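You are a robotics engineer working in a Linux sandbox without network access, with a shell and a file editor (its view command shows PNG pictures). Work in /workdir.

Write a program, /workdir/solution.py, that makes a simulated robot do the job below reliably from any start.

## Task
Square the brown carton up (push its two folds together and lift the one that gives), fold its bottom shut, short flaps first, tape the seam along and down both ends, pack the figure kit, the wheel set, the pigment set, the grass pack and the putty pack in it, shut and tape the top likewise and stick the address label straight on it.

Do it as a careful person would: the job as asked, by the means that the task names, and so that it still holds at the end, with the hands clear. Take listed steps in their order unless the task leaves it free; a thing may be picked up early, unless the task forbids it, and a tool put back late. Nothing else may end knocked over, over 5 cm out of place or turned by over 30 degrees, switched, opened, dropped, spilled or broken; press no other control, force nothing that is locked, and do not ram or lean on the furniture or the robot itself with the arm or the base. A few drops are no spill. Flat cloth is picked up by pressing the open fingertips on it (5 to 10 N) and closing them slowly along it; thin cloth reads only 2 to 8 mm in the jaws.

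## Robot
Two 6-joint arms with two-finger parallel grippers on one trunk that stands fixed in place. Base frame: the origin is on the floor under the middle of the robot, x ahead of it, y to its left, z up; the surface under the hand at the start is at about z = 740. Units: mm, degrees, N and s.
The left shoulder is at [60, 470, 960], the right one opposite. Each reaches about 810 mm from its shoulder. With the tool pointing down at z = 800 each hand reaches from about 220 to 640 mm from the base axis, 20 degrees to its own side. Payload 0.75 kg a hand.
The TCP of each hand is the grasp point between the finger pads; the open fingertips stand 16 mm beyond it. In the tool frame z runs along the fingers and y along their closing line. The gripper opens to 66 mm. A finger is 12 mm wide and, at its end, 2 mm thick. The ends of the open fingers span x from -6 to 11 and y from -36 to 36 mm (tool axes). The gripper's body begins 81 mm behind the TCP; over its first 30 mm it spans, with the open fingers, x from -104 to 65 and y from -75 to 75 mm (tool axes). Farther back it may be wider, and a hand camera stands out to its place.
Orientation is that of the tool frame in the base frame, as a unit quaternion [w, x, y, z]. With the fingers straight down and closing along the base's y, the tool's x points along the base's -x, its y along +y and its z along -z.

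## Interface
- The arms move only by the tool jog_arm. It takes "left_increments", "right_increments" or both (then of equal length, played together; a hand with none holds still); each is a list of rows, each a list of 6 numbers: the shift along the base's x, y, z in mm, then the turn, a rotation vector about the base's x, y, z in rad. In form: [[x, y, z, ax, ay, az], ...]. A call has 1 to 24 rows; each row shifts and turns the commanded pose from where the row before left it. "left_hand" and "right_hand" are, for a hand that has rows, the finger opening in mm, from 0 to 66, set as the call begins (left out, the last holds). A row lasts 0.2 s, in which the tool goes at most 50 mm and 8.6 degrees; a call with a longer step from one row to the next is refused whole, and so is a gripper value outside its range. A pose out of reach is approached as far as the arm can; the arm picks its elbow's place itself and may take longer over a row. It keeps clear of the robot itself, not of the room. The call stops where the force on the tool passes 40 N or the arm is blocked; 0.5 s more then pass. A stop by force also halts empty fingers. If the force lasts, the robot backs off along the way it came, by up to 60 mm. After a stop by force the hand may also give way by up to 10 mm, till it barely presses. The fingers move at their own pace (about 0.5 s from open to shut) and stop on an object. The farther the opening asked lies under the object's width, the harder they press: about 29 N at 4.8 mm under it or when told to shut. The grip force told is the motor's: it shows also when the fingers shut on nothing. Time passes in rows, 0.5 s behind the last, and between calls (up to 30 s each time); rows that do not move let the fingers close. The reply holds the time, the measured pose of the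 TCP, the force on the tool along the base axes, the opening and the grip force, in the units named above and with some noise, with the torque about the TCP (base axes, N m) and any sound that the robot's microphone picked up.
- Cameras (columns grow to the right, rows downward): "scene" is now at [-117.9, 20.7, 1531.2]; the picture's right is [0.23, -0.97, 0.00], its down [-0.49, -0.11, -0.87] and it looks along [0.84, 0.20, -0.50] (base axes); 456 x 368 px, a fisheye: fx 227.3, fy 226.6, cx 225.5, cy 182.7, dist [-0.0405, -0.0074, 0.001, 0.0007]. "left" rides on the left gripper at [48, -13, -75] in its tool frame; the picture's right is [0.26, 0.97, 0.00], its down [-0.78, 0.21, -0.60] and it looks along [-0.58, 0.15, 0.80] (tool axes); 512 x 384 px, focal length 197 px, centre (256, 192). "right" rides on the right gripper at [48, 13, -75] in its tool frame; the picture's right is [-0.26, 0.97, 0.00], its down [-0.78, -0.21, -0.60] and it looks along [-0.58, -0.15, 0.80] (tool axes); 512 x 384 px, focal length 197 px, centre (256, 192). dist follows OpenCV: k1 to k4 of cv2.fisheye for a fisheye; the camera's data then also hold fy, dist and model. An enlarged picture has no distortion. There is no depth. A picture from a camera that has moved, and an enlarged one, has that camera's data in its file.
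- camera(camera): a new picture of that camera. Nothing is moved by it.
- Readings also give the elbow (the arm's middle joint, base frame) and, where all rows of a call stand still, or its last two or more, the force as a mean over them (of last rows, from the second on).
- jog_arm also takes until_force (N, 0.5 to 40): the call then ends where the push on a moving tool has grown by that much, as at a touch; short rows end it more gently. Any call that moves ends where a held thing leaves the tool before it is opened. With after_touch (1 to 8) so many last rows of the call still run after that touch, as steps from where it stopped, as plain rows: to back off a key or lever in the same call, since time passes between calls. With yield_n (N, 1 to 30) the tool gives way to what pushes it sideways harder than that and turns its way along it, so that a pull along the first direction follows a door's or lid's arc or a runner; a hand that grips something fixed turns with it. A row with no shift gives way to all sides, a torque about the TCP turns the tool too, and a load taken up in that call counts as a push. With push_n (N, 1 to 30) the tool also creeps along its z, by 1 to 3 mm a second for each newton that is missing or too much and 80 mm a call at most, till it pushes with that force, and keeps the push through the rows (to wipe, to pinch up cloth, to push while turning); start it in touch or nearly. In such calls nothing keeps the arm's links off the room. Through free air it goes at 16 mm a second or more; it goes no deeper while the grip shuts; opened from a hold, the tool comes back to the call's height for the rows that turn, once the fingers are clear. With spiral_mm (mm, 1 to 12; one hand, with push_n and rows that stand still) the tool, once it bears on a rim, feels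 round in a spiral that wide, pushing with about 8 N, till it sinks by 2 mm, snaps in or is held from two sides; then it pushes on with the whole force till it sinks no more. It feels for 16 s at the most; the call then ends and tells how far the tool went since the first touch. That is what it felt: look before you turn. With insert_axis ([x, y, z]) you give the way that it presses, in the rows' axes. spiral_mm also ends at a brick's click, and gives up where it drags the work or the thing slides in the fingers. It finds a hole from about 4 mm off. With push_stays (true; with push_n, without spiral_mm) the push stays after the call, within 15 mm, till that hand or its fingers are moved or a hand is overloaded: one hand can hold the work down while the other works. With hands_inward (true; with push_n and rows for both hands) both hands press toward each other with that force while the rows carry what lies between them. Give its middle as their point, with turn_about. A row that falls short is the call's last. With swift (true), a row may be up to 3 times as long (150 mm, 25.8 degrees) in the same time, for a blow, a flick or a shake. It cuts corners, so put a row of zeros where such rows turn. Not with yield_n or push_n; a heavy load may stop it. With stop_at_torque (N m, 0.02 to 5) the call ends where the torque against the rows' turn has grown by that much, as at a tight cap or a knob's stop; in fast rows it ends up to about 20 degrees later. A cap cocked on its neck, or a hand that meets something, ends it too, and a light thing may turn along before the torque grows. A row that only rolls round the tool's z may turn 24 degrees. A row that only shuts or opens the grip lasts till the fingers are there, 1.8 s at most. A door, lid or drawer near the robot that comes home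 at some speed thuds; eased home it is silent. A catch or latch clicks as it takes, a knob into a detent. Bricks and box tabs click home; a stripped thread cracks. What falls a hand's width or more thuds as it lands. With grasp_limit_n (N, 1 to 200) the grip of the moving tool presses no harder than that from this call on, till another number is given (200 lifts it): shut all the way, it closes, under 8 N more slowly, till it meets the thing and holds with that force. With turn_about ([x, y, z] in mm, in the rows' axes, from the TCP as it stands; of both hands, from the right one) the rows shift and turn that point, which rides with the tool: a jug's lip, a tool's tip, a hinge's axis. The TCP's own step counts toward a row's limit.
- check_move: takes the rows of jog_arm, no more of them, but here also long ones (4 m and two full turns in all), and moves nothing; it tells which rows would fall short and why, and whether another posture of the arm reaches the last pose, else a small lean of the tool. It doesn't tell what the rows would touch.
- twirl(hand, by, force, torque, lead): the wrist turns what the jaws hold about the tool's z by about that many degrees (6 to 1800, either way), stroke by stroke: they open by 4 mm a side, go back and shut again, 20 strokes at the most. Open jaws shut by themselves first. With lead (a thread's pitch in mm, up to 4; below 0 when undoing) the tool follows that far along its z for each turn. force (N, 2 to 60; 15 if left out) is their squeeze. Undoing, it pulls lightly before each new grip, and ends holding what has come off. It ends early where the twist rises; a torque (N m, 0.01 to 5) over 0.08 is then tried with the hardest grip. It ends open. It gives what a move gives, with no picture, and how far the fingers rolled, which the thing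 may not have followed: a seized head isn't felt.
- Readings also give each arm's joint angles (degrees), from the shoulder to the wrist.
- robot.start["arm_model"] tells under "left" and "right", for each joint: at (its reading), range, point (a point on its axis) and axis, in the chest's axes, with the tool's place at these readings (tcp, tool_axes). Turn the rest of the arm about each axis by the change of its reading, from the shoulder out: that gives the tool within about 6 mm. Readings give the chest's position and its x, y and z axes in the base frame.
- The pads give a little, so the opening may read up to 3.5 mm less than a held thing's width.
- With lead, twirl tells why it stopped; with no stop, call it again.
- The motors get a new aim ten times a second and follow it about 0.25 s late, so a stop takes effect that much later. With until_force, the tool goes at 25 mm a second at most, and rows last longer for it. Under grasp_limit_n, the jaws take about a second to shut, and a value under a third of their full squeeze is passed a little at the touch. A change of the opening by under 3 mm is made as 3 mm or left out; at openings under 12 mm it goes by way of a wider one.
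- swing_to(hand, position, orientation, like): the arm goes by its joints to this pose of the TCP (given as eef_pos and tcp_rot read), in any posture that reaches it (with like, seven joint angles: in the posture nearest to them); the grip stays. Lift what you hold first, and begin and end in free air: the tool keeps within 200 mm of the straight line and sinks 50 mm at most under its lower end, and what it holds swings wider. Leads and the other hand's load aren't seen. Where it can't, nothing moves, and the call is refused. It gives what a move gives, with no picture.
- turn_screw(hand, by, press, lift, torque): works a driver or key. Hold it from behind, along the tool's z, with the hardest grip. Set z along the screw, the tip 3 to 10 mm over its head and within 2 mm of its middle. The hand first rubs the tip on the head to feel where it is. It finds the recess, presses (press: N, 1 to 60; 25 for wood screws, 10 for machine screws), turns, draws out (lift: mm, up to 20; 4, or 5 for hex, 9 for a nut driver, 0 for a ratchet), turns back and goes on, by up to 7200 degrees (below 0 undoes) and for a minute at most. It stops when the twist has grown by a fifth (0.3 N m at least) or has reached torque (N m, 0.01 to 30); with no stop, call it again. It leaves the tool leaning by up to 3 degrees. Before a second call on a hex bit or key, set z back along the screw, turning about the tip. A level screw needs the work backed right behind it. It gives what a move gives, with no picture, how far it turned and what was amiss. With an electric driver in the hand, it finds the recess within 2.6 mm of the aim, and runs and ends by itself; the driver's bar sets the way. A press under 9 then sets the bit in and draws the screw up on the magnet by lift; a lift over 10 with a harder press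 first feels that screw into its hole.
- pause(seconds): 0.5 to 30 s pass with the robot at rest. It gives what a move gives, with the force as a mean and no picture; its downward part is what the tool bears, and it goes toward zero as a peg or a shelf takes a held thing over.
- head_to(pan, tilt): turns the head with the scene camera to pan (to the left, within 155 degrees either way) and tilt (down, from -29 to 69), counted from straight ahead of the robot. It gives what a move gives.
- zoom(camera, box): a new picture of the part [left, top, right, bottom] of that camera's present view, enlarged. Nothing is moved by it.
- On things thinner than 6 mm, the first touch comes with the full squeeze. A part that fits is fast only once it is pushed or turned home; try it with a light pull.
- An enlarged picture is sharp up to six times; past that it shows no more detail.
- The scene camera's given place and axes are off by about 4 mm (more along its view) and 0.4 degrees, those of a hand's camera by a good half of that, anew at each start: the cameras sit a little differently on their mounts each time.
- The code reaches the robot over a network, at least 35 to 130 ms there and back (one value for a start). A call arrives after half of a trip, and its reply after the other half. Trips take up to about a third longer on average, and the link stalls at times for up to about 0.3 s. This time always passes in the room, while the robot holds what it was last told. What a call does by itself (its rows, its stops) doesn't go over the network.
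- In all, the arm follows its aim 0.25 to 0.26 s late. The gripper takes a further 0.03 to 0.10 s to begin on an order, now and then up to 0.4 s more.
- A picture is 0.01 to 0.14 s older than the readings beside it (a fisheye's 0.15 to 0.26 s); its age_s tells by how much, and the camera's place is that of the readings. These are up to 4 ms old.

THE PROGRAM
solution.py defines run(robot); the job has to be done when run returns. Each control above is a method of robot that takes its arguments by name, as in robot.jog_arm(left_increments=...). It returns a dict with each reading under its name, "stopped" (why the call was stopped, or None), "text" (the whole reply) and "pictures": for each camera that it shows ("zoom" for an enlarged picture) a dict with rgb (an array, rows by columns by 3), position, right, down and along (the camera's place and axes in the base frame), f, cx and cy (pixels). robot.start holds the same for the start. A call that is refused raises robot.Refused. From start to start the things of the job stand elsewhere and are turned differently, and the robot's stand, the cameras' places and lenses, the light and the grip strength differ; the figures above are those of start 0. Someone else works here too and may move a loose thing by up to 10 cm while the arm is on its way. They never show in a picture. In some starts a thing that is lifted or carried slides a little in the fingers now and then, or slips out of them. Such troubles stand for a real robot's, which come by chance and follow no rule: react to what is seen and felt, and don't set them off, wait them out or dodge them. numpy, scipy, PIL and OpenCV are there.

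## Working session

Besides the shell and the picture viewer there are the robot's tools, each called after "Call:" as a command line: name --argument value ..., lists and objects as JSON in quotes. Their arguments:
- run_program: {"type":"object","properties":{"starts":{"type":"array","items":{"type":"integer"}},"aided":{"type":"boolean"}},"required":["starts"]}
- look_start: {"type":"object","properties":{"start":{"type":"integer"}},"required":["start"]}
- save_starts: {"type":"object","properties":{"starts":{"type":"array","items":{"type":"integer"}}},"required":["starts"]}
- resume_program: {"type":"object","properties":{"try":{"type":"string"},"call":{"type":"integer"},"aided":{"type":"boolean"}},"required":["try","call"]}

Start 0 reads:
time: 0.0
left_eef_pos: [321.6, 144.7, 1055.8]
left_tcp_rot: [-0.006, 0.002, 1.0, 0.006]
left_wrist_force: [-0.1, -0.6, 0.0]
left_ft_torque: [0.03, -0.02, -0.03]
left_opening: 66.0
left_finger_force: 0.1
left_joint angles: [51.1, 12.1, 0.0, 75.0, 0.1, 93.8, 50.9]
left_elbow: [135.9, 376.1, 1241.1]
right_eef_pos: [322.7, -142.5, 1035.6]
right_tcp_rot: [-0.004, -0.002, 1.0, -0.006]
right_wrist_force: [-0.5, -0.6, 0.2]
right_ft_torque: [0.04, 0.0, 0.01]
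right_opening: 66.0
right_finger_force: 0.1
right_joint angles: [51.3, 12.5, 0.0, 78.5, 0.0, 90.0, 51.1]
right_elbow: [136.9, -373.9, 1240.1]
chest position: [-0.0, -0.1, 959.9]
chest axes: [[1.0, -0.0002, 0.0], [0.0002, 1.0, 0.0], [0.0, 0.0, 1.0]]
head pan, tilt: [13.1, 29.9]
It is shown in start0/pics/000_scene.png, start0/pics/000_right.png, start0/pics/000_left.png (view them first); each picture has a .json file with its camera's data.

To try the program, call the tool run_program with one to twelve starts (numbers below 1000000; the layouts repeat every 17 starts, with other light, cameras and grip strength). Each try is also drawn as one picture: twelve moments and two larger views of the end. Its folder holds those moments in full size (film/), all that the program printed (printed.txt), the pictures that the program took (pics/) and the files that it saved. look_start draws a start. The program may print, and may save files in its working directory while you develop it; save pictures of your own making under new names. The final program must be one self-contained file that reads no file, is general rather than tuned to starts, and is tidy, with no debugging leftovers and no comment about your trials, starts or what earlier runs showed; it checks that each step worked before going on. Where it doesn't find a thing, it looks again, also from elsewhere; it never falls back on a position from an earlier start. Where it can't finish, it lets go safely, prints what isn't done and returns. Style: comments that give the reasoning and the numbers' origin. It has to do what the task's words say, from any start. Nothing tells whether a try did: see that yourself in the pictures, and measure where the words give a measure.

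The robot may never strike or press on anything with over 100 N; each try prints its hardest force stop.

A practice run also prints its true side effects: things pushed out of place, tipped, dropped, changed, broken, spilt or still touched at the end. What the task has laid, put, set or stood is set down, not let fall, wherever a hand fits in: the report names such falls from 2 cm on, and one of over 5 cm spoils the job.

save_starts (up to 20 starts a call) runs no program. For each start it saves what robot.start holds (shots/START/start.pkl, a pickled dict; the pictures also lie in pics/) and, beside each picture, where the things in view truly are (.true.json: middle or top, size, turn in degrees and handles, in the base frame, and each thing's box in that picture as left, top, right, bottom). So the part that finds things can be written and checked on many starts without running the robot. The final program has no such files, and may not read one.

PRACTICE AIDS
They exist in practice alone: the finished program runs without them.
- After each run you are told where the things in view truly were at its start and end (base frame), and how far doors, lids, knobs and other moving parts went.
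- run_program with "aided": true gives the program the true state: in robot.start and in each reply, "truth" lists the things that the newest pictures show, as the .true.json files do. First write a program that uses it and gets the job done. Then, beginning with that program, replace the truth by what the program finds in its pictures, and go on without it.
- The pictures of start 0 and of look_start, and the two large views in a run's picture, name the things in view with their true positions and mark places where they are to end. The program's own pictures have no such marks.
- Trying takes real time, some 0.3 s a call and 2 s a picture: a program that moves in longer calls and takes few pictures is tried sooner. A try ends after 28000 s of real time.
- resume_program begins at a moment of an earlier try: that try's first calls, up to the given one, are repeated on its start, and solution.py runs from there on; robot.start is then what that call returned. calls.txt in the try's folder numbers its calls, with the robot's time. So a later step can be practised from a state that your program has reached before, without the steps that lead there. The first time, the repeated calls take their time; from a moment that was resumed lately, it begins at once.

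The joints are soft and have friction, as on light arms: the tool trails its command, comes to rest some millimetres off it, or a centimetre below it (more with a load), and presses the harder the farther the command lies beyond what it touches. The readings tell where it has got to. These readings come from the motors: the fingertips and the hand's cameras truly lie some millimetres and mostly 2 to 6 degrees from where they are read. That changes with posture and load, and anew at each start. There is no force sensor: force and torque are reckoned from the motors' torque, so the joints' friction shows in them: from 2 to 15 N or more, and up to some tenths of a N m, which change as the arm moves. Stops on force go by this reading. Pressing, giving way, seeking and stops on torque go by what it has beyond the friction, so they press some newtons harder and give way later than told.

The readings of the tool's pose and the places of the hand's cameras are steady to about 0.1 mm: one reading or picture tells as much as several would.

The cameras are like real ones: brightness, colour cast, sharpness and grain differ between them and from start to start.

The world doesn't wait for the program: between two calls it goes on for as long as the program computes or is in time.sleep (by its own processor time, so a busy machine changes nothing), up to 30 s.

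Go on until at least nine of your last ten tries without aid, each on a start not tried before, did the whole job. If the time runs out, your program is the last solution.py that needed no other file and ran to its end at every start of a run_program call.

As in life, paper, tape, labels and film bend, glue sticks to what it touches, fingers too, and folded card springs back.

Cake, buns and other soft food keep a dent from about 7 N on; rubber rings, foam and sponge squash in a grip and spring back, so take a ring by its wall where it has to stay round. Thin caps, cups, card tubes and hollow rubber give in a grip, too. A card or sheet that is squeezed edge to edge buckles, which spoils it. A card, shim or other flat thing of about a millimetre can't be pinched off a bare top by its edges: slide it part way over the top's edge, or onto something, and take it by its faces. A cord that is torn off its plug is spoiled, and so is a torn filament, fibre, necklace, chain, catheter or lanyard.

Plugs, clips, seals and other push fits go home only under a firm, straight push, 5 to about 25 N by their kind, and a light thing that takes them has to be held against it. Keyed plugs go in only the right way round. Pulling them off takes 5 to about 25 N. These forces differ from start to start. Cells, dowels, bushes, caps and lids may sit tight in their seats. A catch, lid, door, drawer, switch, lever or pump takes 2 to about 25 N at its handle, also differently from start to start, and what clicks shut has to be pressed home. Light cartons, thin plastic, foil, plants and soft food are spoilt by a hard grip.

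```bash
cd /workdir; ls -laR . | head -50; cat start0/pics/*.json; nproc; free -g; python3 -V
```

```text
.:
total 16
drwxr-xr-x  4 agent agent 4096 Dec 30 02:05 .
drwxr-xr-x 22 root  root  4096 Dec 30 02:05 ..
drwxr-xr-x  2 agent agent 4096 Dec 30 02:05 pics
drwxr-xr-x  3 agent agent 4096 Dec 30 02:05 start0

./pics:
total 8
drwxr-xr-x 2 agent agent 4096 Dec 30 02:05 .
drwxr-xr-x 4 agent agent 4096 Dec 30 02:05 ..

./start0:
total 12
drwxr-xr-x 3 agent agent 4096 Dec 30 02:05 .
drwxr-xr-x 4 agent agent 4096 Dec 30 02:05 ..
drwxr-xr-x 2 agent agent 4096 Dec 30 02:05 pics

./start0/pics:
total 844
drwxr-xr-x 2 agent agent   4096 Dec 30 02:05 .
drwxr-xr-x 3 agent agent   4096 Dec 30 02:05 ..
-rw-r--r-- 1 agent agent    195 Jan  1  1970 000_left.json
-rw-r--r-- 1 agent agent 280758 Jan  1  1970 000_left.png
-rw-r--r-- 1 agent agent    196 Jan  1  1970 000_right.json
-rw-r--r-- 1 agent agent 312314 Jan  1  1970 000_right.png
-rw-r--r-- 1 agent agent    272 Jan  1  1970 000_scene.json
-rw-r--r-- 1 agent agent 241870 Jan  1  1970 000_scene.png
{"position": [274.7, 131.5, 1131.3], "right": [-0.2518, 0.9676, 0.014], "down": [0.7829, 0.1952, 0.5907], "along": [0.5689, 0.1597, -0.8068], "f": 196.6, "cx": 256.0, "cy": 192.0, "age_s": 0.106}{"position": [274.8, -129.0, 1110.0], "right": [0.2536, 0.9672, -0.0142], "down": [0.7809, -0.196, 0.5932], "along": [0.5709, -0.1615, -0.805], "f": 196.6, "cx": 256.0, "cy": 192.0, "age_s": 0.12}{"position": [-117.9, 20.7, 1531.2], "right": [0.2259, -0.9741, 0.0], "down": [-0.4859, -0.1127, -0.8667], "along": [0.8443, 0.1958, -0.4988], "f": 227.3, "cx": 225.5, "cy": 182.7, "fy": 226.6, "dist": [-0.0405, -0.0074, 0.001, 0.0007], "model": "fisheye", "age_s": 0.204}2
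               total        used        free      shared  buff/cache   available
Mem:               3           0           3           0           0           3
Swap:              0           0           0
Python 3.13.15
```

View /workdir/start0/pics/000_scene.png

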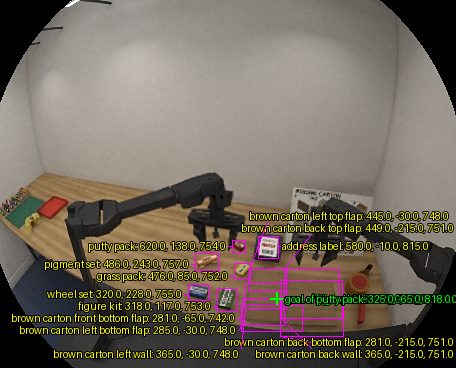

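View /workdir/start0/pics/000_left.png

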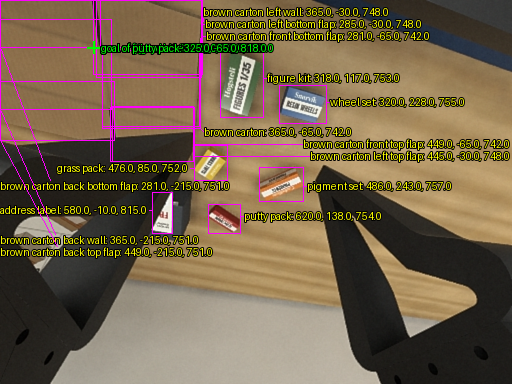

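View /workdir/start0/pics/000_right.png

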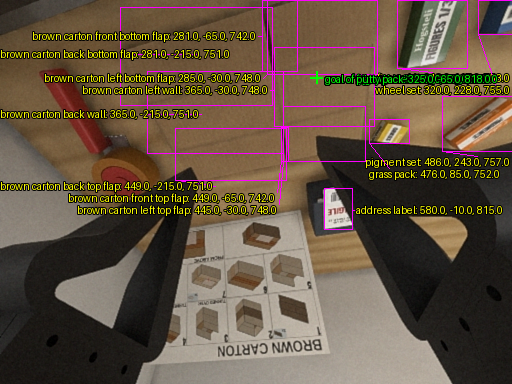

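Call:
save_starts --starts '[0,1,2,3,4,5,6,7,8,9,10,11,12,13,14,15,16]'

```text
shots/0: start.pkl, pics/000_scene.true.json, pics/000_right.true.json, pics/000_left.true.json
shots/1: start.pkl, pics/000_scene.true.json, pics/000_right.true.json, pics/000_left.true.json
shots/2: start.pkl, pics/000_scene.true.json, pics/000_right.true.json, pics/000_left.true.json
shots/3: start.pkl, pics/000_scene.true.json, pics/000_right.true.json, pics/000_left.true.json
shots/4: start.pkl, pics/000_scene.true.json, pics/000_right.true.json, pics/000_left.true.json
shots/5: start.pkl, pics/000_scene.true.json, pics/000_right.true.json, pics/000_left.true.json
shots/6: start.pkl, pics/000_scene.true.json, pics/000_right.true.json, pics/000_left.true.json
shots/7: start.pkl, pics/000_scene.true.json, pics/000_right.true.json, pics/000_left.true.json
shots/8: start.pkl, pics/000_scene.true.json, pics/000_right.true.json, pics/000_left.true.json
shots/9: start.pkl, pics/000_scene.true.json, pics/000_right.true.json, pics/000_left.true.json
shots/10: start.pkl, pics/000_scene.true.json, pics/000_right.true.json, pics/000_left.true.json
shots/11: start.pkl, pics/000_scene.true.json, pics/000_right.true.json, pics/000_left.true.json
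shots/12: start.pkl, pics/000_scene.true.json, pics/000_right.true.json, pics/000_left.true.json
shots/13: start.pkl, pics/000_scene.true.json, pics/000_right.true.json, pics/000_left.true.json
shots/14: start.pkl, pics/000_scene.true.json, pics/000_right.true.json, pics/000_left.true.json
shots/15: start.pkl, pics/000_scene.true.json, pics/000_right.true.json, pics/000_left.true.json
shots/16: start.pkl, pics/000_scene.true.json, pics/000_right.true.json, pics/000_left.true.json
```

Call:
look_start --start 1

```text
time: 0.0
left_eef_pos: [344.3, 74.8, 990.7]
left_tcp_rot: [-0.005, 0.003, 1.0, 0.008]
left_wrist_force: [0.0, 0.0, -0.3]
left_ft_torque: [-0.04, -0.03, 0.0]
left_opening: 66.0
left_finger_force: 0.1
left_joint angles: [54.3, 27.3, 0.0, 64.3, 0.0, 89.4, 54.0]
left_elbow: [171.0, 315.2, 1199.0]
right_eef_pos: [353.1, -222.9, 1071.3]
right_tcp_rot: [-0.006, -0.001, 1.0, -0.005]
right_wrist_force: [-0.4, -1.1, -0.6]
right_ft_torque: [-0.01, -0.05, -0.04]
right_opening: 66.0
right_finger_force: 0.0
right_joint angles: [40.1, 5.3, 0.0, 81.3, 0.0, 94.3, 39.9]
right_elbow: [126.9, -413.9, 1253.0]
chest position: [0.1, -0.1, 960.0]
chest axes: [[1.0, -0.0002, 0.0], [0.0002, 1.0, 0.0], [0.0, 0.0, 1.0]]
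head pan, tilt: [-1.6, 58.4]
pictures: runs/002_start1/pics/000_scene.png, runs/002_start1/pics/000_right.png, runs/002_start1/pics/000_left.png
```

```bash
cd /workdir; cat shots/0/pics/000_scene.true.json; echo; python3 -c "
import pickle
d=pickle.load(open('shots/0/start.pkl','rb'))
for k,v in d.items():
    if k=='pictures':
        for c,p in v.items(): print(c,{a:(b if a!='rgb' else b.shape) for a,b in p.items()})
    else: print(k,':',v)
"; pip list 2>/dev/null
```

```text
{"time_s": 0.0, "things": [{"name": "brown carton", "centre": [365.0, -65.0, 742.0], "size": [220.0, 91.0, 4.0], "yaw": -90.0, "tilt": 0, "foot_top_z": [740.0, 743.0]}, {"name": "figure kit", "centre": [318.0, 117.0, 753.0], "size": [84.0, 52.0, 26.0], "yaw": 177.0, "tilt": 0, "foot_top_z": [740.0, 766.0], "box": [217, 288, 236, 311]}, {"name": "brown carton inside", "top": [325.0, -65.0, 818.0], "size": [208.0, 138.0], "yaw": -90.0}, {"name": "wheel set", "centre": [320.0, 228.0, 755.0], "size": [66.0, 44.0, 30.0], "yaw": 90.0, "tilt": 0, "foot_top_z": [740.0, 770.0], "box": [188, 284, 208, 300]}, {"name": "pigment set", "centre": [486.0, 243.0, 757.0], "size": [88.0, 34.0, 34.0], "yaw": -48.0, "tilt": 0, "foot_top_z": [740.0, 774.0], "box": [195, 253, 218, 270]}, {"name": "grass pack", "centre": [476.0, 85.0, 752.0], "size": [58.0, 42.0, 24.0], "yaw": -24.0, "tilt": 0, "foot_top_z": [740.0, 764.0], "box": [234, 263, 250, 278]}, {"name": "putty pack", "centre": [620.0, 138.0, 754.0], "size": [78.0, 30.0, 28.0], "yaw": 61.0, "tilt": 0, "foot_top_z": [740.0, 768.0], "box": [232, 240, 245, 252]}, {"name": "address label", "centre": [580.0, -10.0, 815.0], "size": [76.0, 114.0, 0.0], "yaw": -90.0, "tilt": 0, "foot_top_z": [814.0, 816.0], "box": [258, 236, 278, 258]}, {"name": "brown carton back bottom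 flap", "centre": [281.0, -215.0, 751.0], "handles": [[251.0, -251.0, 751.0]], "moves": "turns", "axis": [0.0, -1.0, 0.0], "pivot": [319.0, -215.0, 751.0], "now": 0.0, "shut_open": [90.0, 0.0], "box": [280, 297, 343, 336]}, {"name": "brown carton back wall", "centre": [365.0, -215.0, 751.0], "moves": "turns", "axis": [-1.0, 0.0, 0.0], "pivot": [365.0, -325.0, 749.0], "now": 178.0, "shut_open": [90.0, 0.0], "box": [281, 280, 342, 318]}, {"name": "brown carton front bottom flap", "centre": [281.0, -65.0, 742.0], "handles": [[251.0, -29.0, 742.0]], "moves": "turns", "axis": [0.0, 1.0, 0.0], "pivot": [319.0, -65.0, 742.0], "now": 0.0, "shut_open": [90.0, 0.0], "box": [241, 305, 302, 331]}, {"name": "brown carton left bottom flap", "centre": [285.0, -30.0, 748.0], "handles": [[255.0, -54.0, 749.0]], "moves": "turns", "axis": [0.0, -1.0, 0.03], "pivot": [323.0, -30.0, 748.0], "now": 0.0, "shut_open": [90.0, 0.0], "box": [242, 299, 284, 325]}, {"name": "brown carton left wall", "centre": [365.0, -30.0, 748.0], "moves": "turns", "axis": [-1.0, 0.0, 0.0], "pivot": [365.0, -105.0, 749.0], "now": 2.0, "shut_open": [90.0, 0.0], "box": [245, 283, 286, 308]}, {"name": "brown carton back top flap", "centre": [449.0, -215.0, 751.0], "handles": [[479.0, -215.0, 751.0]], "moves": "turns", "axis": [0.0, 1.0, 0.0], "pivot": [411.0, -215.0, 751.0], "now": 0.0, "shut_open": [90.0, 0.0], "box": [284, 268, 338, 298]}, {"name": "brown carton front top flap", "centre": [449.0, -65.0, 742.0], "handles": [[479.0, -65.0, 742.0]], "moves": "turns", "axis": [0.0, -1.0, 0.0], "pivot": [411.0, -65.0, 742.0], "now": 0.0, "shut_open": [90.0, 0.0]}, {"name": "brown carton left top flap", "centre": [445.0, -30.0, 748.0], "handles": [[475.0, -30.0, 748.0]], "moves": "turns", "axis": [0.0, 1.0, -0.03], "pivot":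 [407.0, -30.0, 748.0], "now": 0.0, "shut_open": [90.0, 0.0], "box": [249, 269, 286, 291]}]}
stopped : None
text : time: 0.0
left_eef_pos: [321.6, 144.7, 1055.8]
left_tcp_rot: [-0.006, 0.002, 1.0, 0.006]
left_wrist_force: [-0.1, -0.6, 0.0]
left_ft_torque: [0.03, -0.02, -0.03]
left_opening: 66.0
left_finger_force: 0.1
left_joint angles: [51.1, 12.1, 0.0, 75.0, 0.1, 93.8, 50.9]
left_elbow: [135.9, 376.1, 1241.1]
right_eef_pos: [322.7, -142.5, 1035.6]
right_tcp_rot: [-0.004, -0.002, 1.0, -0.006]
right_wrist_force: [-0.5, -0.6, 0.2]
right_ft_torque: [0.04, 0.0, 0.01]
right_opening: 66.0
right_finger_force: 0.1
right_joint angles: [51.3, 12.5, 0.0, 78.5, 0.0, 90.0, 51.1]
right_elbow: [136.9, -373.9, 1240.1]
chest position: [-0.0, -0.1, 959.9]
chest axes: [[1.0, -0.0002, 0.0], [0.0002, 1.0, 0.0], [0.0, 0.0, 1.0]]
head pan, tilt: [13.1, 29.9]
time : 0.0
left_eef_pos : [321.6, 144.7, 1055.8]
left_tcp_rot : [-0.006, 0.002, 1.0, 0.006]
left_wrist_force : [-0.1, -0.6, 0.0]
left_ft_torque : [0.03, -0.02, -0.03]
left_opening : 66.0
left_finger_force : 0.1
left_joint angles : [51.1, 12.1, 0.0, 75.0, 0.1, 93.8, 50.9]
left_elbow : [135.9, 376.1, 1241.1]
right_eef_pos : [322.7, -142.5, 1035.6]
right_tcp_rot : [-0.004, -0.002, 1.0, -0.006]
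right_wrist_force : [-0.5, -0.6, 0.2]
right_ft_torque : [0.04, 0.0, 0.01]
right_opening : 66.0
right_finger_force : 0.1
right_joint angles : [51.3, 12.5, 0.0, 78.5, 0.0, 90.0, 51.1]
right_elbow : [136.9, -373.9, 1240.1]
chest position : [-0.0, -0.1, 959.9]
chest axes : [[1.0, -0.0002, 0.0], [0.0002, 1.0, 0.0], [0.0, 0.0, 1.0]]
head pan, tilt : [13.1, 29.9]
scene {'position': array([-117.9,   20.7, 1531.2]), 'right': array([ 0.2259, -0.9741,  0.    ]), 'down': array([-0.4859, -0.1127, -0.8667]), 'along': array([ 0.8443,  0.1958, -0.4988]), 'f': 227.3, 'cx': 225.5, 'cy': 182.7, 'fy': 226.6, 'dist': array([-0.0405, -0.0074,  0.001 ,  0.0007]), 'model': 'fisheye', 'age_s': 0.204, 'rgb': (368, 456, 3)}
right {'position': array([ 274.8, -129. , 1110. ]), 'right': array([ 0.2536,  0.9672, -0.0142]), 'down': array([ 0.7809, -0.196 ,  0.5932]), 'along': array([ 0.5709, -0.1615, -0.805 ]), 'f': 196.6, 'cx': 256.0, 'cy': 192.0, 'age_s': 0.12, 'rgb': (384, 512, 3)}
left {'position': array([ 274.7,  131.5, 1131.3]), 'right': array([-0.2518,  0.9676,  0.014 ]), 'down': array([0.7829, 0.1952, 0.5907]), 'along': array([ 0.5689,  0.1597, -0.8068]), 'f': 196.6, 'cx': 256.0, 'cy': 192.0, 'age_s': 0.106, 'rgb': (384, 512, 3)}
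arm_model : {'left': {'at': [51.13, 12.13, 0.0, 75.03, 0.12, 93.8, 50.89], 'range': [[-175.0, 175.0], [-104.0, 70.0], [0.0, 0.0], [2.0, 178.0], [-175.0, 175.0], [-105.0, 126.0], [-175.0, 175.0]], 'point': [[60.0, 470.0, -48.0], [60.0, 470.0, 0.0], [60.0, 470.0, 0.0], [136.1, 375.6, 280.8], [261.5, 220.0, 290.7], [324.1, 142.3, 295.6], [322.8, 143.5, 190.9]], 'axis': [[0.0, 0.0, -1.0], [0.7786, 0.6275, 0.0], [0.0, 0.0, 0.0], [0.7786, 0.6275, 0.0], [-0.6268, 0.7776, -0.0495], [0.7787, 0.6274, -0.0022], [0.0123, -0.0118, 0.9999]], 'slides': [False, False, False, False, False, False, False], 'tcp': [321.8, 144.6, 95.9], 'tool_axes': [[-0.9999, 0.0035, 0.0115], [0.0036, 0.9999, 0.0117], [-0.0115, 0.0118, -0.9999]]}, 'right': {'at': [51.31, 12.45, 0.0, 78.46, -0.02, 89.96, 51.09], 'range': [[-175.0, 175.0], [-104.0, 70.0], [0.0, 0.0], [2.0, 178.0], [-175.0, 175.0], [-105.0, 126.0], [-175.0, 175.0]], 'point': [[60.0, -470.0, -48.1], [60.0, -470.0, 0.0], [60.0, -470.0, 0.0], [136.8, -374.1, 280.1], [261.8, -218.0, 276.9], [324.3, -140.0, 275.3], [323.3, -141.3, 170.6]], 'axis': [[0.0, 0.0, 1.0], [-0.7805, 0.6251, 0.0], [0.0, 0.0, 0.0], [-0.7805, 0.6251, 0.0], [0.625, 0.7804, -0.016], [-0.7805, 0.6251, -0.0004], [-0.0092, -0.0122, -0.9999]], 'slides': [False, False, False, False, False, False, False], 'tcp': [322.5, -142.4, 75.6], 'tool_axes': [[-1.0, -0.003, 0.0085], [-0.0031, 0.9999, -0.0121], [-0.0084, -0.0122, -0.9999]]}}
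```

View /workdir/runs/002_start1/pics/000_scene.png

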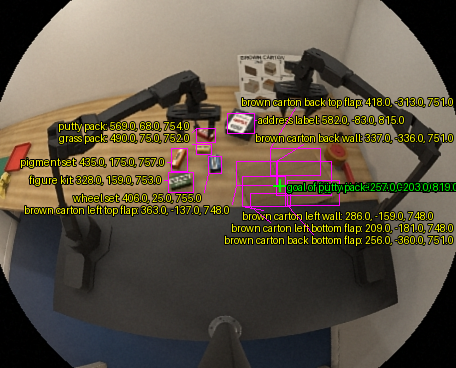

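```bash
cd /workdir; python3 -c "
import json,pickle
for s in range(17):
    T={}
    for c in ['scene','left','right']:
        for t in json.load(open(f'shots/{s}/pics/000_{c}.true.json'))['things']:
            T[t['name']]=t
    d=pickle.load(open(f'shots/{s}/start.pkl','rb'))
    print('---',s,d['left_eef_pos'],d['right_eef_pos'],d['head pan, tilt'],d['pictures']['scene']['position'], d['chest position'])
    for n,t in T.items():
        if 'flap' in n: continue
        print('   ',n,t.get('centre',t.get('top')),t.get('size'),t.get('yaw'),t.get('tilt'),t.get('now'),t.get('pivot'))
"
cat > solution.py <<'E'
def run(robot):
    r=robot.head_to(pan=-15,tilt=50)
    r=robot.jog_arm(left_increments=[[0,40,0,0,0,0]]*5,right_increments=[[0,-40,0,0,0,0]]*7)
    r=robot.camera(camera='scene')
    print(r['text'])
    W,H=456,368
    for x in (110,190,270):
        for y in (60,120,180):
            robot.zoom(camera='scene',box=[x,y,x+90,y+72])
    robot.camera(camera='right')
    robot.camera(camera='left')
E
```

```text
--- 0 [321.6, 144.7, 1055.8] [322.7, -142.5, 1035.6] [13.1, 29.9] [-117.9   20.7 1531.2] [-0.0, -0.1, 959.9]
    brown carton [365.0, -65.0, 742.0] [220.0, 91.0, 4.0] -90.0 0 None None
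    figure kit [318.0, 117.0, 753.0] [84.0, 52.0, 26.0] 177.0 0 None None
    brown carton inside [325.0, -65.0, 818.0] [208.0, 138.0] -90.0 None None None
    wheel set [320.0, 228.0, 755.0] [66.0, 44.0, 30.0] 90.0 0 None None
    pigment set [486.0, 243.0, 757.0] [88.0, 34.0, 34.0] -48.0 0 None None
    grass pack [476.0, 85.0, 752.0] [58.0, 42.0, 24.0] -24.0 0 None None
    putty pack [620.0, 138.0, 754.0] [78.0, 30.0, 28.0] 61.0 0 None None
    address label [580.0, -10.0, 815.0] [76.0, 114.0, 0.0] -90.0 0 None None
    brown carton back wall [365.0, -215.0, 751.0] None None None 178.0 [365.0, -325.0, 749.0]
    brown carton left wall [365.0, -30.0, 748.0] None None None 2.0 [365.0, -105.0, 749.0]
--- 1 [344.3, 74.8, 990.7] [353.1, -222.9, 1071.3] [-1.6, 58.4] [-138.    -1.9 1490.4] [0.1, -0.1, 960.0]
    brown carton [296.0, -192.0, 742.0] [220.0, 91.0, 4.0] -74.0 0 None None
    figure kit [328.0, 159.0, 753.0] [84.0, 52.0, 26.0] 107.0 0 None None
    brown carton inside [257.0, -203.0, 819.0] [208.0, 138.0] -74.0 None None None
    wheel set [406.0, 25.0, 755.0] [66.0, 44.0, 30.0] -173.0 0 None None
    pigment set [435.0, 175.0, 757.0] [88.0, 34.0, 34.0] 162.0 0 None None
    grass pack [490.0, 75.0, 752.0] [58.0, 42.0, 24.0] -94.0 0 None None
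    putty pack [569.0, 68.0, 754.0] [78.0, 30.0, 28.0] 56.0 0 None None
    address label [582.0, -83.0, 815.0] [76.0, 114.0, 0.0] -117.0 0 None None
    brown carton left wall [286.0, -159.0, 748.0] None None None 2.0 [307.0, -231.0, 749.0]
    brown carton back wall [337.0, -336.0, 751.0] None None None 178.0 [367.0, -442.0, 749.0]
--- 2 [325.9, 136.7, 1051.3] [361.6, -208.7, 1021.3] [0.4, 68.8] [-1.506e+02  4.000e-01  1.479e+03] [-0.1, 0.0, 959.9]
    brown carton [418.0, -118.0, 742.0] [220.0, 91.0, 4.0] -89.0 0 None None
    figure kit [249.0, 28.0, 753.0] [84.0, 52.0, 26.0] -97.0 0 None None
    brown carton inside [379.0, -119.0, 818.0] [208.0, 138.0] -89.0 None None None
    wheel set [261.0, 178.0, 755.0] [66.0, 44.0, 30.0] 179.0 0 None None
    pigment set [478.0, 79.0, 757.0] [88.0, 34.0, 34.0] -35.0 0 None None
    grass pack [377.0, 104.0, 752.0] [58.0, 42.0, 24.0] -131.0 0 None None
    putty pack [573.0, 128.0, 754.0] [78.0, 30.0, 28.0] -58.0 0 None None
    address label [575.0, -58.0, 815.0] [76.0, 114.0, 0.0] -94.0 0 None None
    brown carton back wall [420.0, -268.0, 751.0] None None None 178.0 [421.0, -378.0, 749.0]
    brown carton left wall [418.0, -83.0, 748.0] None None None 2.0 [419.0, -158.0, 749.0]
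--- 3 [349.0, 49.1, 1008.1] [422.6, -347.3, 1071.2] [6.7, 43.9] [-124.5    9.7 1509.8] [-0.1, -0.1, 960.0]
    brown carton [318.0, -208.0, 742.0] [220.0, 91.0, 4.0] -73.0 0 None None
    figure kit [243.0, -14.0, 753.0] [84.0, 52.0, 26.0] -87.0 0 None None
    brown carton inside [280.0, -219.0, 818.0] [208.0, 138.0] -73.0 None None None
    wheel set [332.0, 34.0, 755.0] [66.0, 44.0, 30.0] -87.0 0 None None
    pigment set [432.0, 53.0, 757.0] [88.0, 34.0, 34.0] -138.0 0 None None
    grass pack [325.0, 122.0, 752.0] [58.0, 42.0, 24.0] -43.0 0 None None
    putty pack [542.0, 16.0, 754.0] [78.0, 30.0, 28.0] -139.0 0 None None
    address label [568.0, -120.0, 815.0] [76.0, 114.0, 0.0] -108.0 0 None None
    brown carton back wall [361.0, -351.0, 751.0] None None None 178.0 [392.0, -457.0, 749.0]
    brown carton left wall [308.0, -174.0, 748.0] None None None 2.0 [329.0, -246.0, 749.0]
    carton leaflet [656.0, -482.0, 873.0] [420.0, 193.0, 265.0] -90.0 0 None None
    red tape gun [347.0, -544.0, 769.0] [307.0, 125.0, 58.0] -10.0 0 None None
--- 4 [337.5, 101.6, 982.3] [354.5, -221.0, 1072.9] [-27.7, 42.4] [-132.5  -39.2 1512. ] [0.0, 0.0, 960.1]
    brown carton [365.0, -115.0, 742.0] [220.0, 91.0, 4.0] -90.0 0 None None
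    figure kit [270.0, 82.0, 753.0] [84.0, 52.0, 26.0] -90.0 0 None None
    brown carton inside [325.0, -115.0, 818.0] [208.0, 138.0] -90.0 None None None
    wheel set [349.0, 150.0, 755.0] [66.0, 44.0, 30.0] -156.0 0 None None
    pigment set [540.0, -181.0, 757.0] [88.0, 34.0, 34.0] 63.0 0 None None
    grass pack [538.0, 175.0, 752.0] [58.0, 42.0, 24.0] -6.0 0 None None
    putty pack [584.0, 51.0, 754.0] [78.0, 30.0, 28.0] 12.0 0 None None
    address label [580.0, -60.0, 815.0] [76.0, 114.0, 0.0] -90.0 0 None None
    brown carton left wall [365.0, -80.0, 748.0] None None None 2.0 [365.0, -155.0, 749.0]
    brown carton back wall [365.0, -265.0, 751.0] None None None 178.0 [365.0, -375.0, 749.0]
--- 5 [347.0, 691.8, 1042.2] [355.3, -218.6, 1051.5] [5.6, 35.8] [-118.8    8.6 1521.8] [-0.1, -0.2, 960.2]
    figure kit [243.0, 82.0, 753.0] [84.0, 52.0, 26.0] -88.0 0 None None
    brown carton inside [384.0, -158.0, 818.0] [208.0, 138.0] -96.0 None None None
    wheel set [349.0, 39.0, 755.0] [66.0, 44.0, 30.0] 19.0 0 None None
    pigment set [449.0, 112.0, 757.0] [88.0, 34.0, 34.0] -2.0 0 None None
    grass pack [279.0, 173.0, 752.0] [58.0, 42.0, 24.0] 157.0 0 None None
    putty pack [630.0, 172.0, 754.0] [78.0, 30.0, 28.0] 123.0 0 None None
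    address label [595.0, 38.0, 815.0] [76.0, 114.0, 0.0] -86.0 0 None None
    brown carton back wall [408.0, -311.0, 751.0] None None None 178.0 [397.0, -420.0, 749.0]
    brown carton left wall [427.0, -127.0, 748.0] None None None 2.0 [419.0, -202.0, 749.0]
    red tape gun [404.0, -499.0, 769.0] [307.0, 125.0, 58.0] 7.0 0 None None
--- 6 [341.0, 90.9, 1044.0] [328.9, -126.0, 986.7] [9.2, 37.2] [-120.3   14.  1519.8] [0.1, -0.0, 960.0]
    figure kit [265.0, 110.0, 753.0] [84.0, 52.0, 26.0] -90.0 0 None None
    brown carton inside [287.0, -96.0, 818.0] [208.0, 138.0] -66.0 None None None
    wheel set [634.0, 166.0, 755.0] [66.0, 44.0, 30.0] 7.0 0 None None
    pigment set [586.0, -171.0, 757.0] [88.0, 34.0, 34.0] 34.0 0 None None
    grass pack [352.0, 132.0, 752.0] [58.0, 42.0, 24.0] -102.0 0 None None
    putty pack [541.0, 185.0, 754.0] [78.0, 30.0, 28.0] 39.0 0 None None
    address label [559.0, -47.0, 815.0] [76.0, 114.0, 0.0] -91.0 0 None None
    brown carton left wall [309.0, -48.0, 748.0] None None None 2.0 [339.0, -116.0, 749.0]
    brown carton back wall [385.0, -216.0, 751.0] None None None 178.0 [430.0, -316.0, 749.0]
    label feeder [585.0, -48.0, 777.0] [120.0, 118.0, 75.0] -91.0 0 None None
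--- 7 [384.8, 159.9, 969.4] [322.0, -144.6, 1061.0] [-21.9, 68.8] [-154.7  -21.  1479. ] [-0.1, 0.1, 960.0]
    brown carton [379.0, -136.0, 742.0] [220.0, 91.0, 4.0] -80.0 0 None None
    figure kit [262.0, 137.0, 753.0] [84.0, 52.0, 26.0] -68.0 0 None None
    brown carton inside [340.0, -143.0, 818.0] [208.0, 138.0] -80.0 None None None
    wheel set [359.0, 90.0, 755.0] [66.0, 44.0, 30.0] 102.0 0 None None
    pigment set [469.0, 47.0, 757.0] [88.0, 34.0, 34.0] 175.0 0 None None
    grass pack [362.0, 203.0, 752.0] [58.0, 42.0, 24.0] -21.0 0 None None
    putty pack [450.0, 240.0, 754.0] [78.0, 30.0, 28.0] -107.0 0 None None
    address label [578.0, -18.0, 815.0] [76.0, 114.0, 0.0] -94.0 0 None None
    brown carton left wall [373.0, -101.0, 748.0] None None None 2.0 [385.0, -175.0, 749.0]
    label feeder [604.0, -20.0, 777.0] [120.0, 118.0, 75.0] -94.0 0 None None
    brown carton back wall [404.0, -284.0, 751.0] None None None 178.0 [422.0, -392.0, 749.0]
--- 8 [335.9, 106.7, 1045.7] [308.7, -172.1, 1057.5] [7.0, 45.0] [-125.4   10.1 1508.1] [-0.1, 0.2, 960.0]
    brown carton [359.0, -152.0, 742.0] [220.0, 91.0, 4.0] -78.0 0 None None
    figure kit [263.0, 89.0, 753.0] [84.0, 52.0, 26.0] -102.0 0 None None
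    brown carton inside [320.0, -160.0, 818.0] [208.0, 138.0] -78.0 None None None
    wheel set [348.0, 100.0, 755.0] [66.0, 44.0, 30.0] -104.0 0 None None
    pigment set [450.0, 100.0, 757.0] [88.0, 34.0, 34.0] 179.0 0 None None
    grass pack [556.0, 164.0, 752.0] [58.0, 42.0, 24.0] 123.0 0 None None
    putty pack [514.0, 17.0, 754.0] [78.0, 30.0, 28.0] 167.0 0 None None
    address label [627.0, -41.0, 815.0] [76.0, 114.0, 0.0] -91.0 0 None None
    brown carton left wall [352.0, -117.0, 748.0] None None None 2.0 [367.0, -191.0, 749.0]
    brown carton back wall [390.0, -298.0, 751.0] None None None 178.0 [413.0, -406.0, 749.0]
--- 9 [376.5, 179.6, 989.9] [261.2, -123.5, 1076.2] [-1.9, 36.0] [-118.5   -2.9 1521.6] [-0.0, -0.2, 960.0]
    brown carton [433.0, -88.0, 742.0] [220.0, 91.0, 4.0] -70.0 0 None None
    figure kit [257.0, 59.0, 753.0] [84.0, 52.0, 26.0] -86.0 0 None None
    brown carton inside [395.0, -101.0, 818.0] [208.0, 138.0] -70.0 None None None
    wheel set [385.0, 109.0, 755.0] [66.0, 44.0, 30.0] 55.0 0 None None
    pigment set [473.0, 222.0, 757.0] [88.0, 34.0, 34.0] -99.0 0 None None
    grass pack [288.0, 173.0, 752.0] [58.0, 42.0, 24.0] 87.0 0 None None
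    putty pack [596.0, 138.0, 754.0] [78.0, 30.0, 28.0] 70.0 0 None None
    address label [589.0, -21.0, 815.0] [76.0, 114.0, 0.0] -70.0 0 None None
    brown carton left wall [420.0, -55.0, 748.0] None None None 2.0 [446.0, -125.0, 749.0]
    label feeder [614.0, -12.0, 777.0] [120.0, 118.0, 75.0] -70.0 0 None None
    brown carton back wall [484.0, -228.0, 751.0] None None None 178.0 [522.0, -332.0, 749.0]
--- 10 [333.1, 709.1, 1045.4] [332.4, -116.2, 1003.1] [-5.3, 45.5] [-125.6   -7.6 1507.4] [-0.1, -0.0, 960.0]
    figure kit [381.0, 65.0, 753.0] [84.0, 52.0, 26.0] -100.0 0 None None
    brown carton inside [312.0, -115.0, 818.0] [208.0, 138.0] -98.0 None None None
    wheel set [497.0, 176.0, 755.0] [66.0, 44.0, 30.0] 157.0 0 None None
    pigment set [281.0, 237.0, 757.0] [88.0, 34.0, 34.0] -33.0 0 None None
    grass pack [616.0, 133.0, 752.0] [58.0, 42.0, 24.0] 173.0 0 None None
    putty pack [480.0, 79.0, 754.0] [78.0, 30.0, 28.0] -5.0 0 None None
    address label [538.0, -34.0, 815.0] [76.0, 114.0, 0.0] -87.0 0 None None
    brown carton left wall [356.0, -86.0, 748.0] None None None 2.0 [346.0, -160.0, 749.0]
    brown carton back wall [330.0, -269.0, 751.0] None None None 178.0 [314.0, -378.0, 749.0]
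    label feeder [564.0, -32.0, 777.0] [120.0, 118.0, 75.0] -87.0 0 None None
--- 11 [322.3, 145.3, 1048.2] [307.0, -174.1, 1061.5] [-9.4, 52.0] [-132.1  -12.3 1498.6] [0.1, -0.1, 959.9]
    brown carton [405.0, -121.0, 742.0] [220.0, 91.0, 4.0] -102.0 0 None None
    figure kit [330.0, 89.0, 753.0] [84.0, 52.0, 26.0] 138.0 0 None None
    brown carton inside [366.0, -113.0, 818.0] [208.0, 138.0] -102.0 None None None
    wheel set [257.0, 185.0, 755.0] [66.0, 44.0, 30.0] 4.0 0 None None
    pigment set [410.0, 255.0, 757.0] [88.0, 34.0, 34.0] -94.0 0 None None
    grass pack [429.0, 128.0, 752.0] [58.0, 42.0, 24.0] -166.0 0 None None
    putty pack [634.0, 90.0, 754.0] [78.0, 30.0, 28.0] -168.0 0 None None
    address label [579.0, -36.0, 815.0] [76.0, 114.0, 0.0] -99.0 0 None None
    brown carton back wall [373.0, -267.0, 751.0] None None None 178.0 [350.0, -375.0, 749.0]
    brown carton left wall [412.0, -87.0, 748.0] None None None 2.0 [397.0, -160.0, 749.0]
--- 12 [340.1, 92.1, 975.4] [266.1, -111.7, 1068.4] [-17.8, 58.6] [-141.5  -21.  1490. ] [-0.2, 0.1, 960.0]
    brown carton [314.0, -110.0, 742.0] [220.0, 91.0, 4.0] -93.0 0 None None
    figure kit [271.0, 136.0, 753.0] [84.0, 52.0, 26.0] -77.0 0 None None
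    brown carton inside [274.0, -108.0, 818.0] [208.0, 138.0] -93.0 None None None
    wheel set [362.0, 69.0, 755.0] [66.0, 44.0, 30.0] -110.0 0 None None
    pigment set [367.0, 155.0, 757.0] [88.0, 34.0, 34.0] 10.0 0 None None
    grass pack [450.0, 55.0, 752.0] [58.0, 42.0, 24.0] -116.0 0 None None
    putty pack [640.0, 121.0, 754.0] [78.0, 30.0, 28.0] -11.0 0 None None
    address label [630.0, -46.0, 815.0] [76.0, 114.0, 0.0] -81.0 0 None None
    brown carton left wall [315.0, -75.0, 748.0] None None None 2.0 [311.0, -150.0, 749.0]
    brown carton back wall [306.0, -260.0, 751.0] None None None 178.0 [300.0, -370.0, 749.0]
--- 13 [275.0, 87.0, 1061.3] [376.9, -177.0, 1001.2] [3.7, 60.5] [-140.5    4.3 1488. ] [0.2, 0.2, 959.8]
    figure kit [279.0, 139.0, 753.0] [84.0, 52.0, 26.0] -36.0 0 None None
    brown carton inside [350.0, -148.0, 818.0] [208.0, 138.0] -118.0 None None None
    wheel set [421.0, 245.0, 755.0] [66.0, 44.0, 30.0] -142.0 0 None None
    pigment set [341.0, 44.0, 757.0] [88.0, 34.0, 34.0] 156.0 0 None None
    grass pack [458.0, 70.0, 752.0] [58.0, 42.0, 24.0] -113.0 0 None None
    putty pack [617.0, 85.0, 754.0] [78.0, 30.0, 28.0] -105.0 0 None None
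    address label [581.0, -35.0, 815.0] [76.0, 114.0, 0.0] -88.0 0 None None
    brown carton left wall [402.0, -136.0, 748.0] None None None 2.0 [367.0, -202.0, 749.0]
    brown carton back wall [315.0, -299.0, 751.0] None None None 178.0 [263.0, -396.0, 749.0]
    label feeder [607.0, -34.0, 777.0] [120.0, 118.0, 75.0] -88.0 0 None None
--- 14 [274.5, 91.6, 1063.6] [312.4, -164.7, 1063.6] [15.0, 50.2] [-132.1   20.1 1500.9] [0.1, 0.0, 959.9]
    brown carton [359.0, -111.0, 742.0] [220.0, 91.0, 4.0] -74.0 0 None None
    figure kit [278.0, 76.0, 753.0] [84.0, 52.0, 26.0] -161.0 0 None None
    brown carton inside [321.0, -122.0, 818.0] [208.0, 138.0] -74.0 None None None
    wheel set [403.0, 176.0, 755.0] [66.0, 44.0, 30.0] 91.0 0 None None
    pigment set [259.0, 215.0, 757.0] [88.0, 34.0, 34.0] -80.0 0 None None
    grass pack [504.0, 273.0, 752.0] [58.0, 42.0, 24.0] -68.0 0 None None
    putty pack [518.0, 166.0, 754.0] [78.0, 30.0, 28.0] 85.0 0 None None
    address label [537.0, 12.0, 815.0] [76.0, 114.0, 0.0] -79.0 0 None None
    brown carton left wall [350.0, -78.0, 748.0] None None None 2.0 [370.0, -150.0, 749.0]
    brown carton back wall [401.0, -255.0, 751.0] None None None 178.0 [432.0, -361.0, 749.0]
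--- 15 [330.4, 123.1, 1017.1] [310.4, -167.5, 1075.5] [21.2, 34.4] [-123.7   32.4 1524.1] [-0.1, -0.2, 959.9]
    brown carton [304.0, -99.0, 742.0] [220.0, 91.0, 4.0] -83.0 0 None None
    figure kit [253.0, 132.0, 753.0] [84.0, 52.0, 26.0] -163.0 0 None None
    brown carton inside [265.0, -104.0, 818.0] [208.0, 138.0] -83.0 None None None
    wheel set [395.0, 213.0, 755.0] [66.0, 44.0, 30.0] -154.0 0 None None
    pigment set [538.0, 81.0, 757.0] [88.0, 34.0, 34.0] -78.0 0 None None
    grass pack [608.0, 181.0, 752.0] [58.0, 42.0, 24.0] 179.0 0 None None
    putty pack [384.0, 87.0, 754.0] [78.0, 30.0, 28.0] 74.0 0 None None
    address label [576.0, -65.0, 815.0] [76.0, 114.0, 0.0] -90.0 0 None None
    brown carton left wall [300.0, -64.0, 748.0] None None None 2.0 [309.0, -139.0, 749.0]
    brown carton back wall [322.0, -248.0, 751.0] None None None 178.0 [334.0, -357.0, 749.0]
--- 16 [267.1, 109.8, 1074.4] [273.9, -90.9, 1062.5] [31.8, 53.2] [-143.5   39.3 1496.9] [-0.1, 0.2, 959.9]
    figure kit [242.0, 119.0, 753.0] [84.0, 52.0, 26.0] -99.0 0 None None
    brown carton inside [348.0, -84.0, 818.0] [208.0, 138.0] -89.0 None None None
    wheel set [432.0, 258.0, 755.0] [66.0, 44.0, 30.0] -81.0 0 None None
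    pigment set [372.0, 104.0, 757.0] [88.0, 34.0, 34.0] 86.0 0 None None
    grass pack [616.0, 116.0, 752.0] [58.0, 42.0, 24.0] 179.0 0 None None
    putty pack [470.0, 131.0, 754.0] [78.0, 30.0, 28.0] -125.0 0 None None
    address label [549.0, 0.0, 815.0] [76.0, 114.0, 0.0] -97.0 0 None None
    brown carton left wall [387.0, -49.0, 748.0] None None None 2.0 [388.0, -124.0, 749.0]
    brown carton back wall [391.0, -234.0, 751.0] None None None 178.0 [393.0, -344.0, 749.0]
    label feeder [575.0, -4.0, 777.0] [120.0, 118.0, 75.0] -97.0 0 None None
```

Call:
run_program --starts '[0]' --aided true

```text
start 0: the program crashed; ended at 2 s after 2 calls; force stops 0; side effects: none; picture: runs/003_start0/film.png
truly, at the start (base frame, mm): brown carton middle [365.0, -65.0, 742.0], turned -90.0 degrees; figure kit middle [318.0, 117.0, 753.0], turned 177.0 degrees; brown carton inside top [325.0, -65.0, 818.0], turned -90.0 degrees; wheel set middle [320.0, 228.0, 755.0], turned 90.0 degrees; pigment set middle [486.0, 243.0, 757.0], turned -48.0 degrees; grass pack middle [476.0, 85.0, 752.0], turned -24.0 degrees; putty pack middle [620.0, 138.0, 754.0], turned 61.0 degrees; address label middle [580.0, -10.0, 815.0], turned -90.0 degrees; brown carton back bottom flap middle [281.0, -215.0, 751.0], turned to 0.0 degrees (shut 90.0, open 0.0); brown carton back wall middle [365.0, -215.0, 751.0], turned to 178.0 degrees (shut 90.0, open 0.0); brown carton front bottom flap middle [281.0, -65.0, 742.0], turned to 0.0 degrees (shut 90.0, open 0.0); brown carton left bottom flap middle [285.0, -30.0, 748.0], turned to 0.0 degrees (shut 90.0, open 0.0); brown carton left wall middle [365.0, -30.0, 748.0], turned to 2.0 degrees (shut 90.0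, open 0.0); brown carton back top flap middle [449.0, -215.0, 751.0], turned to 0.0 degrees (shut 90.0, open 0.0); brown carton front top flap middle [449.0, -65.0, 742.0], turned to 0.0 degrees (shut 90.0, open 0.0); brown carton left top flap middle [445.0, -30.0, 748.0], turned to 0.0 degrees (shut 90.0, open 0.0)
truly, at the end (base frame, mm): brown carton middle [365.0, -65.0, 742.0], turned -90.0 degrees; figure kit middle [318.0, 117.0, 753.0], turned 177.0 degrees; brown carton inside top [325.0, -65.0, 818.0], turned -90.0 degrees; wheel set middle [320.0, 228.0, 755.0], turned 90.0 degrees; pigment set middle [486.0, 243.0, 757.0], turned -48.0 degrees; grass pack middle [476.0, 85.0, 752.0], turned -24.0 degrees; putty pack middle [620.0, 138.0, 754.0], turned 61.0 degrees; address label middle [580.0, -10.0, 815.0], turned -90.0 degrees; brown carton back bottom flap middle [281.0, -215.0, 751.0], turned to 0.0 degrees (shut 90.0, open 0.0); brown carton back wall middle [365.0, -215.0, 751.0], turned to 178.0 degrees (shut 90.0, open 0.0); brown carton front bottom flap middle [281.0, -65.0, 742.0], turned to 0.0 degrees (shut 90.0, open 0.0); brown carton left bottom flap middle [285.0, -30.0, 748.0], turned to 0.0 degrees (shut 90.0, open 0.0); brown carton left wall middle [365.0, -30.0, 748.0], turned to 2.0 degrees (shut 90.0, open 0.0); brown carton back top flap middle [449.0, -215.0, 751.0], turned to 0.0 degrees (shut 90.0, open 0.0); brown carton front top flap middle [449.0, -65.0, 742.0], turned to 0.0 degrees (shut 90.0, open 0.0); brown carton left top flap middle [445.0, -30.0, 748.0], turned to 0.0 degrees (shut 90.0, open 0.0)
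truly, parts that move: brown carton back bottom flap turns from 90 (shut) to 0 (open) degrees: 0 at the start, 0 to 0 on the way, 0 at the end; brown carton back wall turns from 90 (shut) to 0 (open) degrees: 178 at the start, 178 to 178 on the way, 178 at the end; brown carton front bottom flap turns from 90 (shut) to 0 (open) degrees: 0 at the start, 0 to 0 on the way, 0 at the end; brown carton left bottom flap turns from 90 (shut) to 0 (open) degrees: 0 at the start, 0 to 0 on the way, 0 at the end; brown carton left wall turns from 90 (shut) to 0 (open) degrees: 2 at the start, 2 to 2 on the way, 2 at the end; brown carton back top flap turns from 90 (shut) to 0 (open) degrees: 0 at the start, 0 to 0 on the way, 0 at the end; brown carton front top flap turns from 90 (shut) to 0 (open) degrees: 0 at the start, 0 to 0 on the way, 0 at the end; brown carton left top flap turns from 90 (shut) to 0 (open) degrees: 0 at the start, 0 to 0 on the way, 0 at the end
Traceback (most recent call last):
  File "solution.py", line 3, in run
    r=robot.jog_arm(left_increments=[[0,40,0,0,0,0]]*5,right_increments=[[0,-40,0,0,0,0]]*7)
Refused: give rows for one hand, or as many for the one as for the other
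```

```bash
cd /workdir; cat > solution.py <<'E'
def run(robot):
    r=robot.head_to(pan=-15,tilt=50)
    r=robot.jog_arm(left_increments=[[0,40,0,0,0,0]]*8,right_increments=[[0,-48,0,0,0,0]]*8)
    r=robot.camera(camera='scene')
    print(r['text'])
    W,H=456,368
    for x in (110,190,270):
        for y in (60,120,180):
            r=robot.zoom(camera='scene',box=[x,y,x+90,y+72])
    print(r['text'])
    print({k:(v if k!='rgb' else v.shape) for k,v in r['pictures']['zoom'].items()})
    robot.camera(camera='right')
    robot.camera(camera='left')
E
```

```text
(no output)
```

Call:
run_program --starts '[0]' --aided true

```text
start 0: the program ran to its end; ended at 5 s after 14 calls; force stops 0; side effects: none; picture: runs/004_start0/film.png
truly, at the start (base frame, mm): brown carton middle [365.0, -65.0, 742.0], turned -90.0 degrees; figure kit middle [318.0, 117.0, 753.0], turned 177.0 degrees; brown carton inside top [325.0, -65.0, 818.0], turned -90.0 degrees; wheel set middle [320.0, 228.0, 755.0], turned 90.0 degrees; pigment set middle [486.0, 243.0, 757.0], turned -48.0 degrees; grass pack middle [476.0, 85.0, 752.0], turned -24.0 degrees; putty pack middle [620.0, 138.0, 754.0], turned 61.0 degrees; address label middle [580.0, -10.0, 815.0], turned -90.0 degrees; brown carton back bottom flap middle [281.0, -215.0, 751.0], turned to 0.0 degrees (shut 90.0, open 0.0); brown carton back wall middle [365.0, -215.0, 751.0], turned to 178.0 degrees (shut 90.0, open 0.0); brown carton front bottom flap middle [281.0, -65.0, 742.0], turned to 0.0 degrees (shut 90.0, open 0.0); brown carton left bottom flap middle [285.0, -30.0, 748.0], turned to 0.0 degrees (shut 90.0, open 0.0); brown carton left wall middle [365.0, -30.0, 748.0],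 turned to 2.0 degrees (shut 90.0, open 0.0); brown carton back top flap middle [449.0, -215.0, 751.0], turned to 0.0 degrees (shut 90.0, open 0.0); brown carton front top flap middle [449.0, -65.0, 742.0], turned to 0.0 degrees (shut 90.0, open 0.0); brown carton left top flap middle [445.0, -30.0, 748.0], turned to 0.0 degrees (shut 90.0, open 0.0)
truly, at the end (base frame, mm): brown carton middle [365.0, -65.0, 742.0], turned -90.0 degrees; figure kit middle [318.0, 117.0, 753.0], turned 177.0 degrees; brown carton inside top [325.0, -65.0, 818.0], turned -90.0 degrees; wheel set middle [320.0, 228.0, 755.0], turned 90.0 degrees; pigment set middle [486.0, 243.0, 757.0], turned -48.0 degrees; grass pack middle [476.0, 85.0, 752.0], turned -24.0 degrees; putty pack middle [620.0, 138.0, 754.0], turned 61.0 degrees; address label middle [580.0, -10.0, 815.0], turned -90.0 degrees; red tape gun middle [394.0, -433.0, 769.0], turned -10.0 degrees; brown carton right bottom flap middle [285.0, -250.0, 744.0], turned to -0.0 degrees (shut 90.0, open 0.0); brown carton right wall middle [365.0, -250.0, 744.0], turned to 2.0 degrees (shut 90.0, open 0.0); brown carton right top flap middle [445.0, -250.0, 744.0], turned to -0.0 degrees (shut 90.0, open 0.0); brown carton back bottom flap middle [281.0, -215.0, 751.0], turned to 0.0 degrees (shut 90.0, open 0.0); brown carton back wall middle [365.0, -215.0, 751.0], turned to 178.0 degrees (shut 90.0, open 0.0); brown carton back top flap middle [449.0, -215.0, 751.0], turned to 0.0 degrees (shut 90.0, open 0.0)
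truly, parts that move: brown carton back bottom flap turns from 90 (shut) to 0 (open) degrees: 0 at the start, 0 to 0 on the way, 0 at the end; brown carton back wall turns from 90 (shut) to 0 (open) degrees: 178 at the start, 178 to 178 on the way, 178 at the end; brown carton front bottom flap turns from 90 (shut) to 0 (open) degrees: 0 at the start, 0 to 0 on the way, 0 at the end; brown carton left bottom flap turns from 90 (shut) to 0 (open) degrees: 0 at the start, 0 to 0 on the way, 0 at the end; brown carton left wall turns from 90 (shut) to 0 (open) degrees: 2 at the start, 2 to 2 on the way, 2 at the end; brown carton back top flap turns from 90 (shut) to 0 (open) degrees: 0 at the start, 0 to 0 on the way, 0 at the end; brown carton front top flap turns from 90 (shut) to 0 (open) degrees: 0 at the start, 0 to 0 on the way, 0 at the end; brown carton left top flap turns from 90 (shut) to 0 (open) degrees: 0 at the start, 0 to 0 on the way, 0 at the end
taken
3.86 times; it has an f, cx and cy of its own
{'position': array([-132. ,  -20.2, 1501.1]), 'right': array([-0.26  , -0.9656,  0.    ]), 'down': array([-0.7403,  0.1993, -0.642 ]), 'along': array([ 0.6199, -0.1669, -0.7667]), 'f': 878.2, 'cx': -174.8, 'cy': 71.0, 'age_s': 0.208, 'rgb': (456, 456, 3)}
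```

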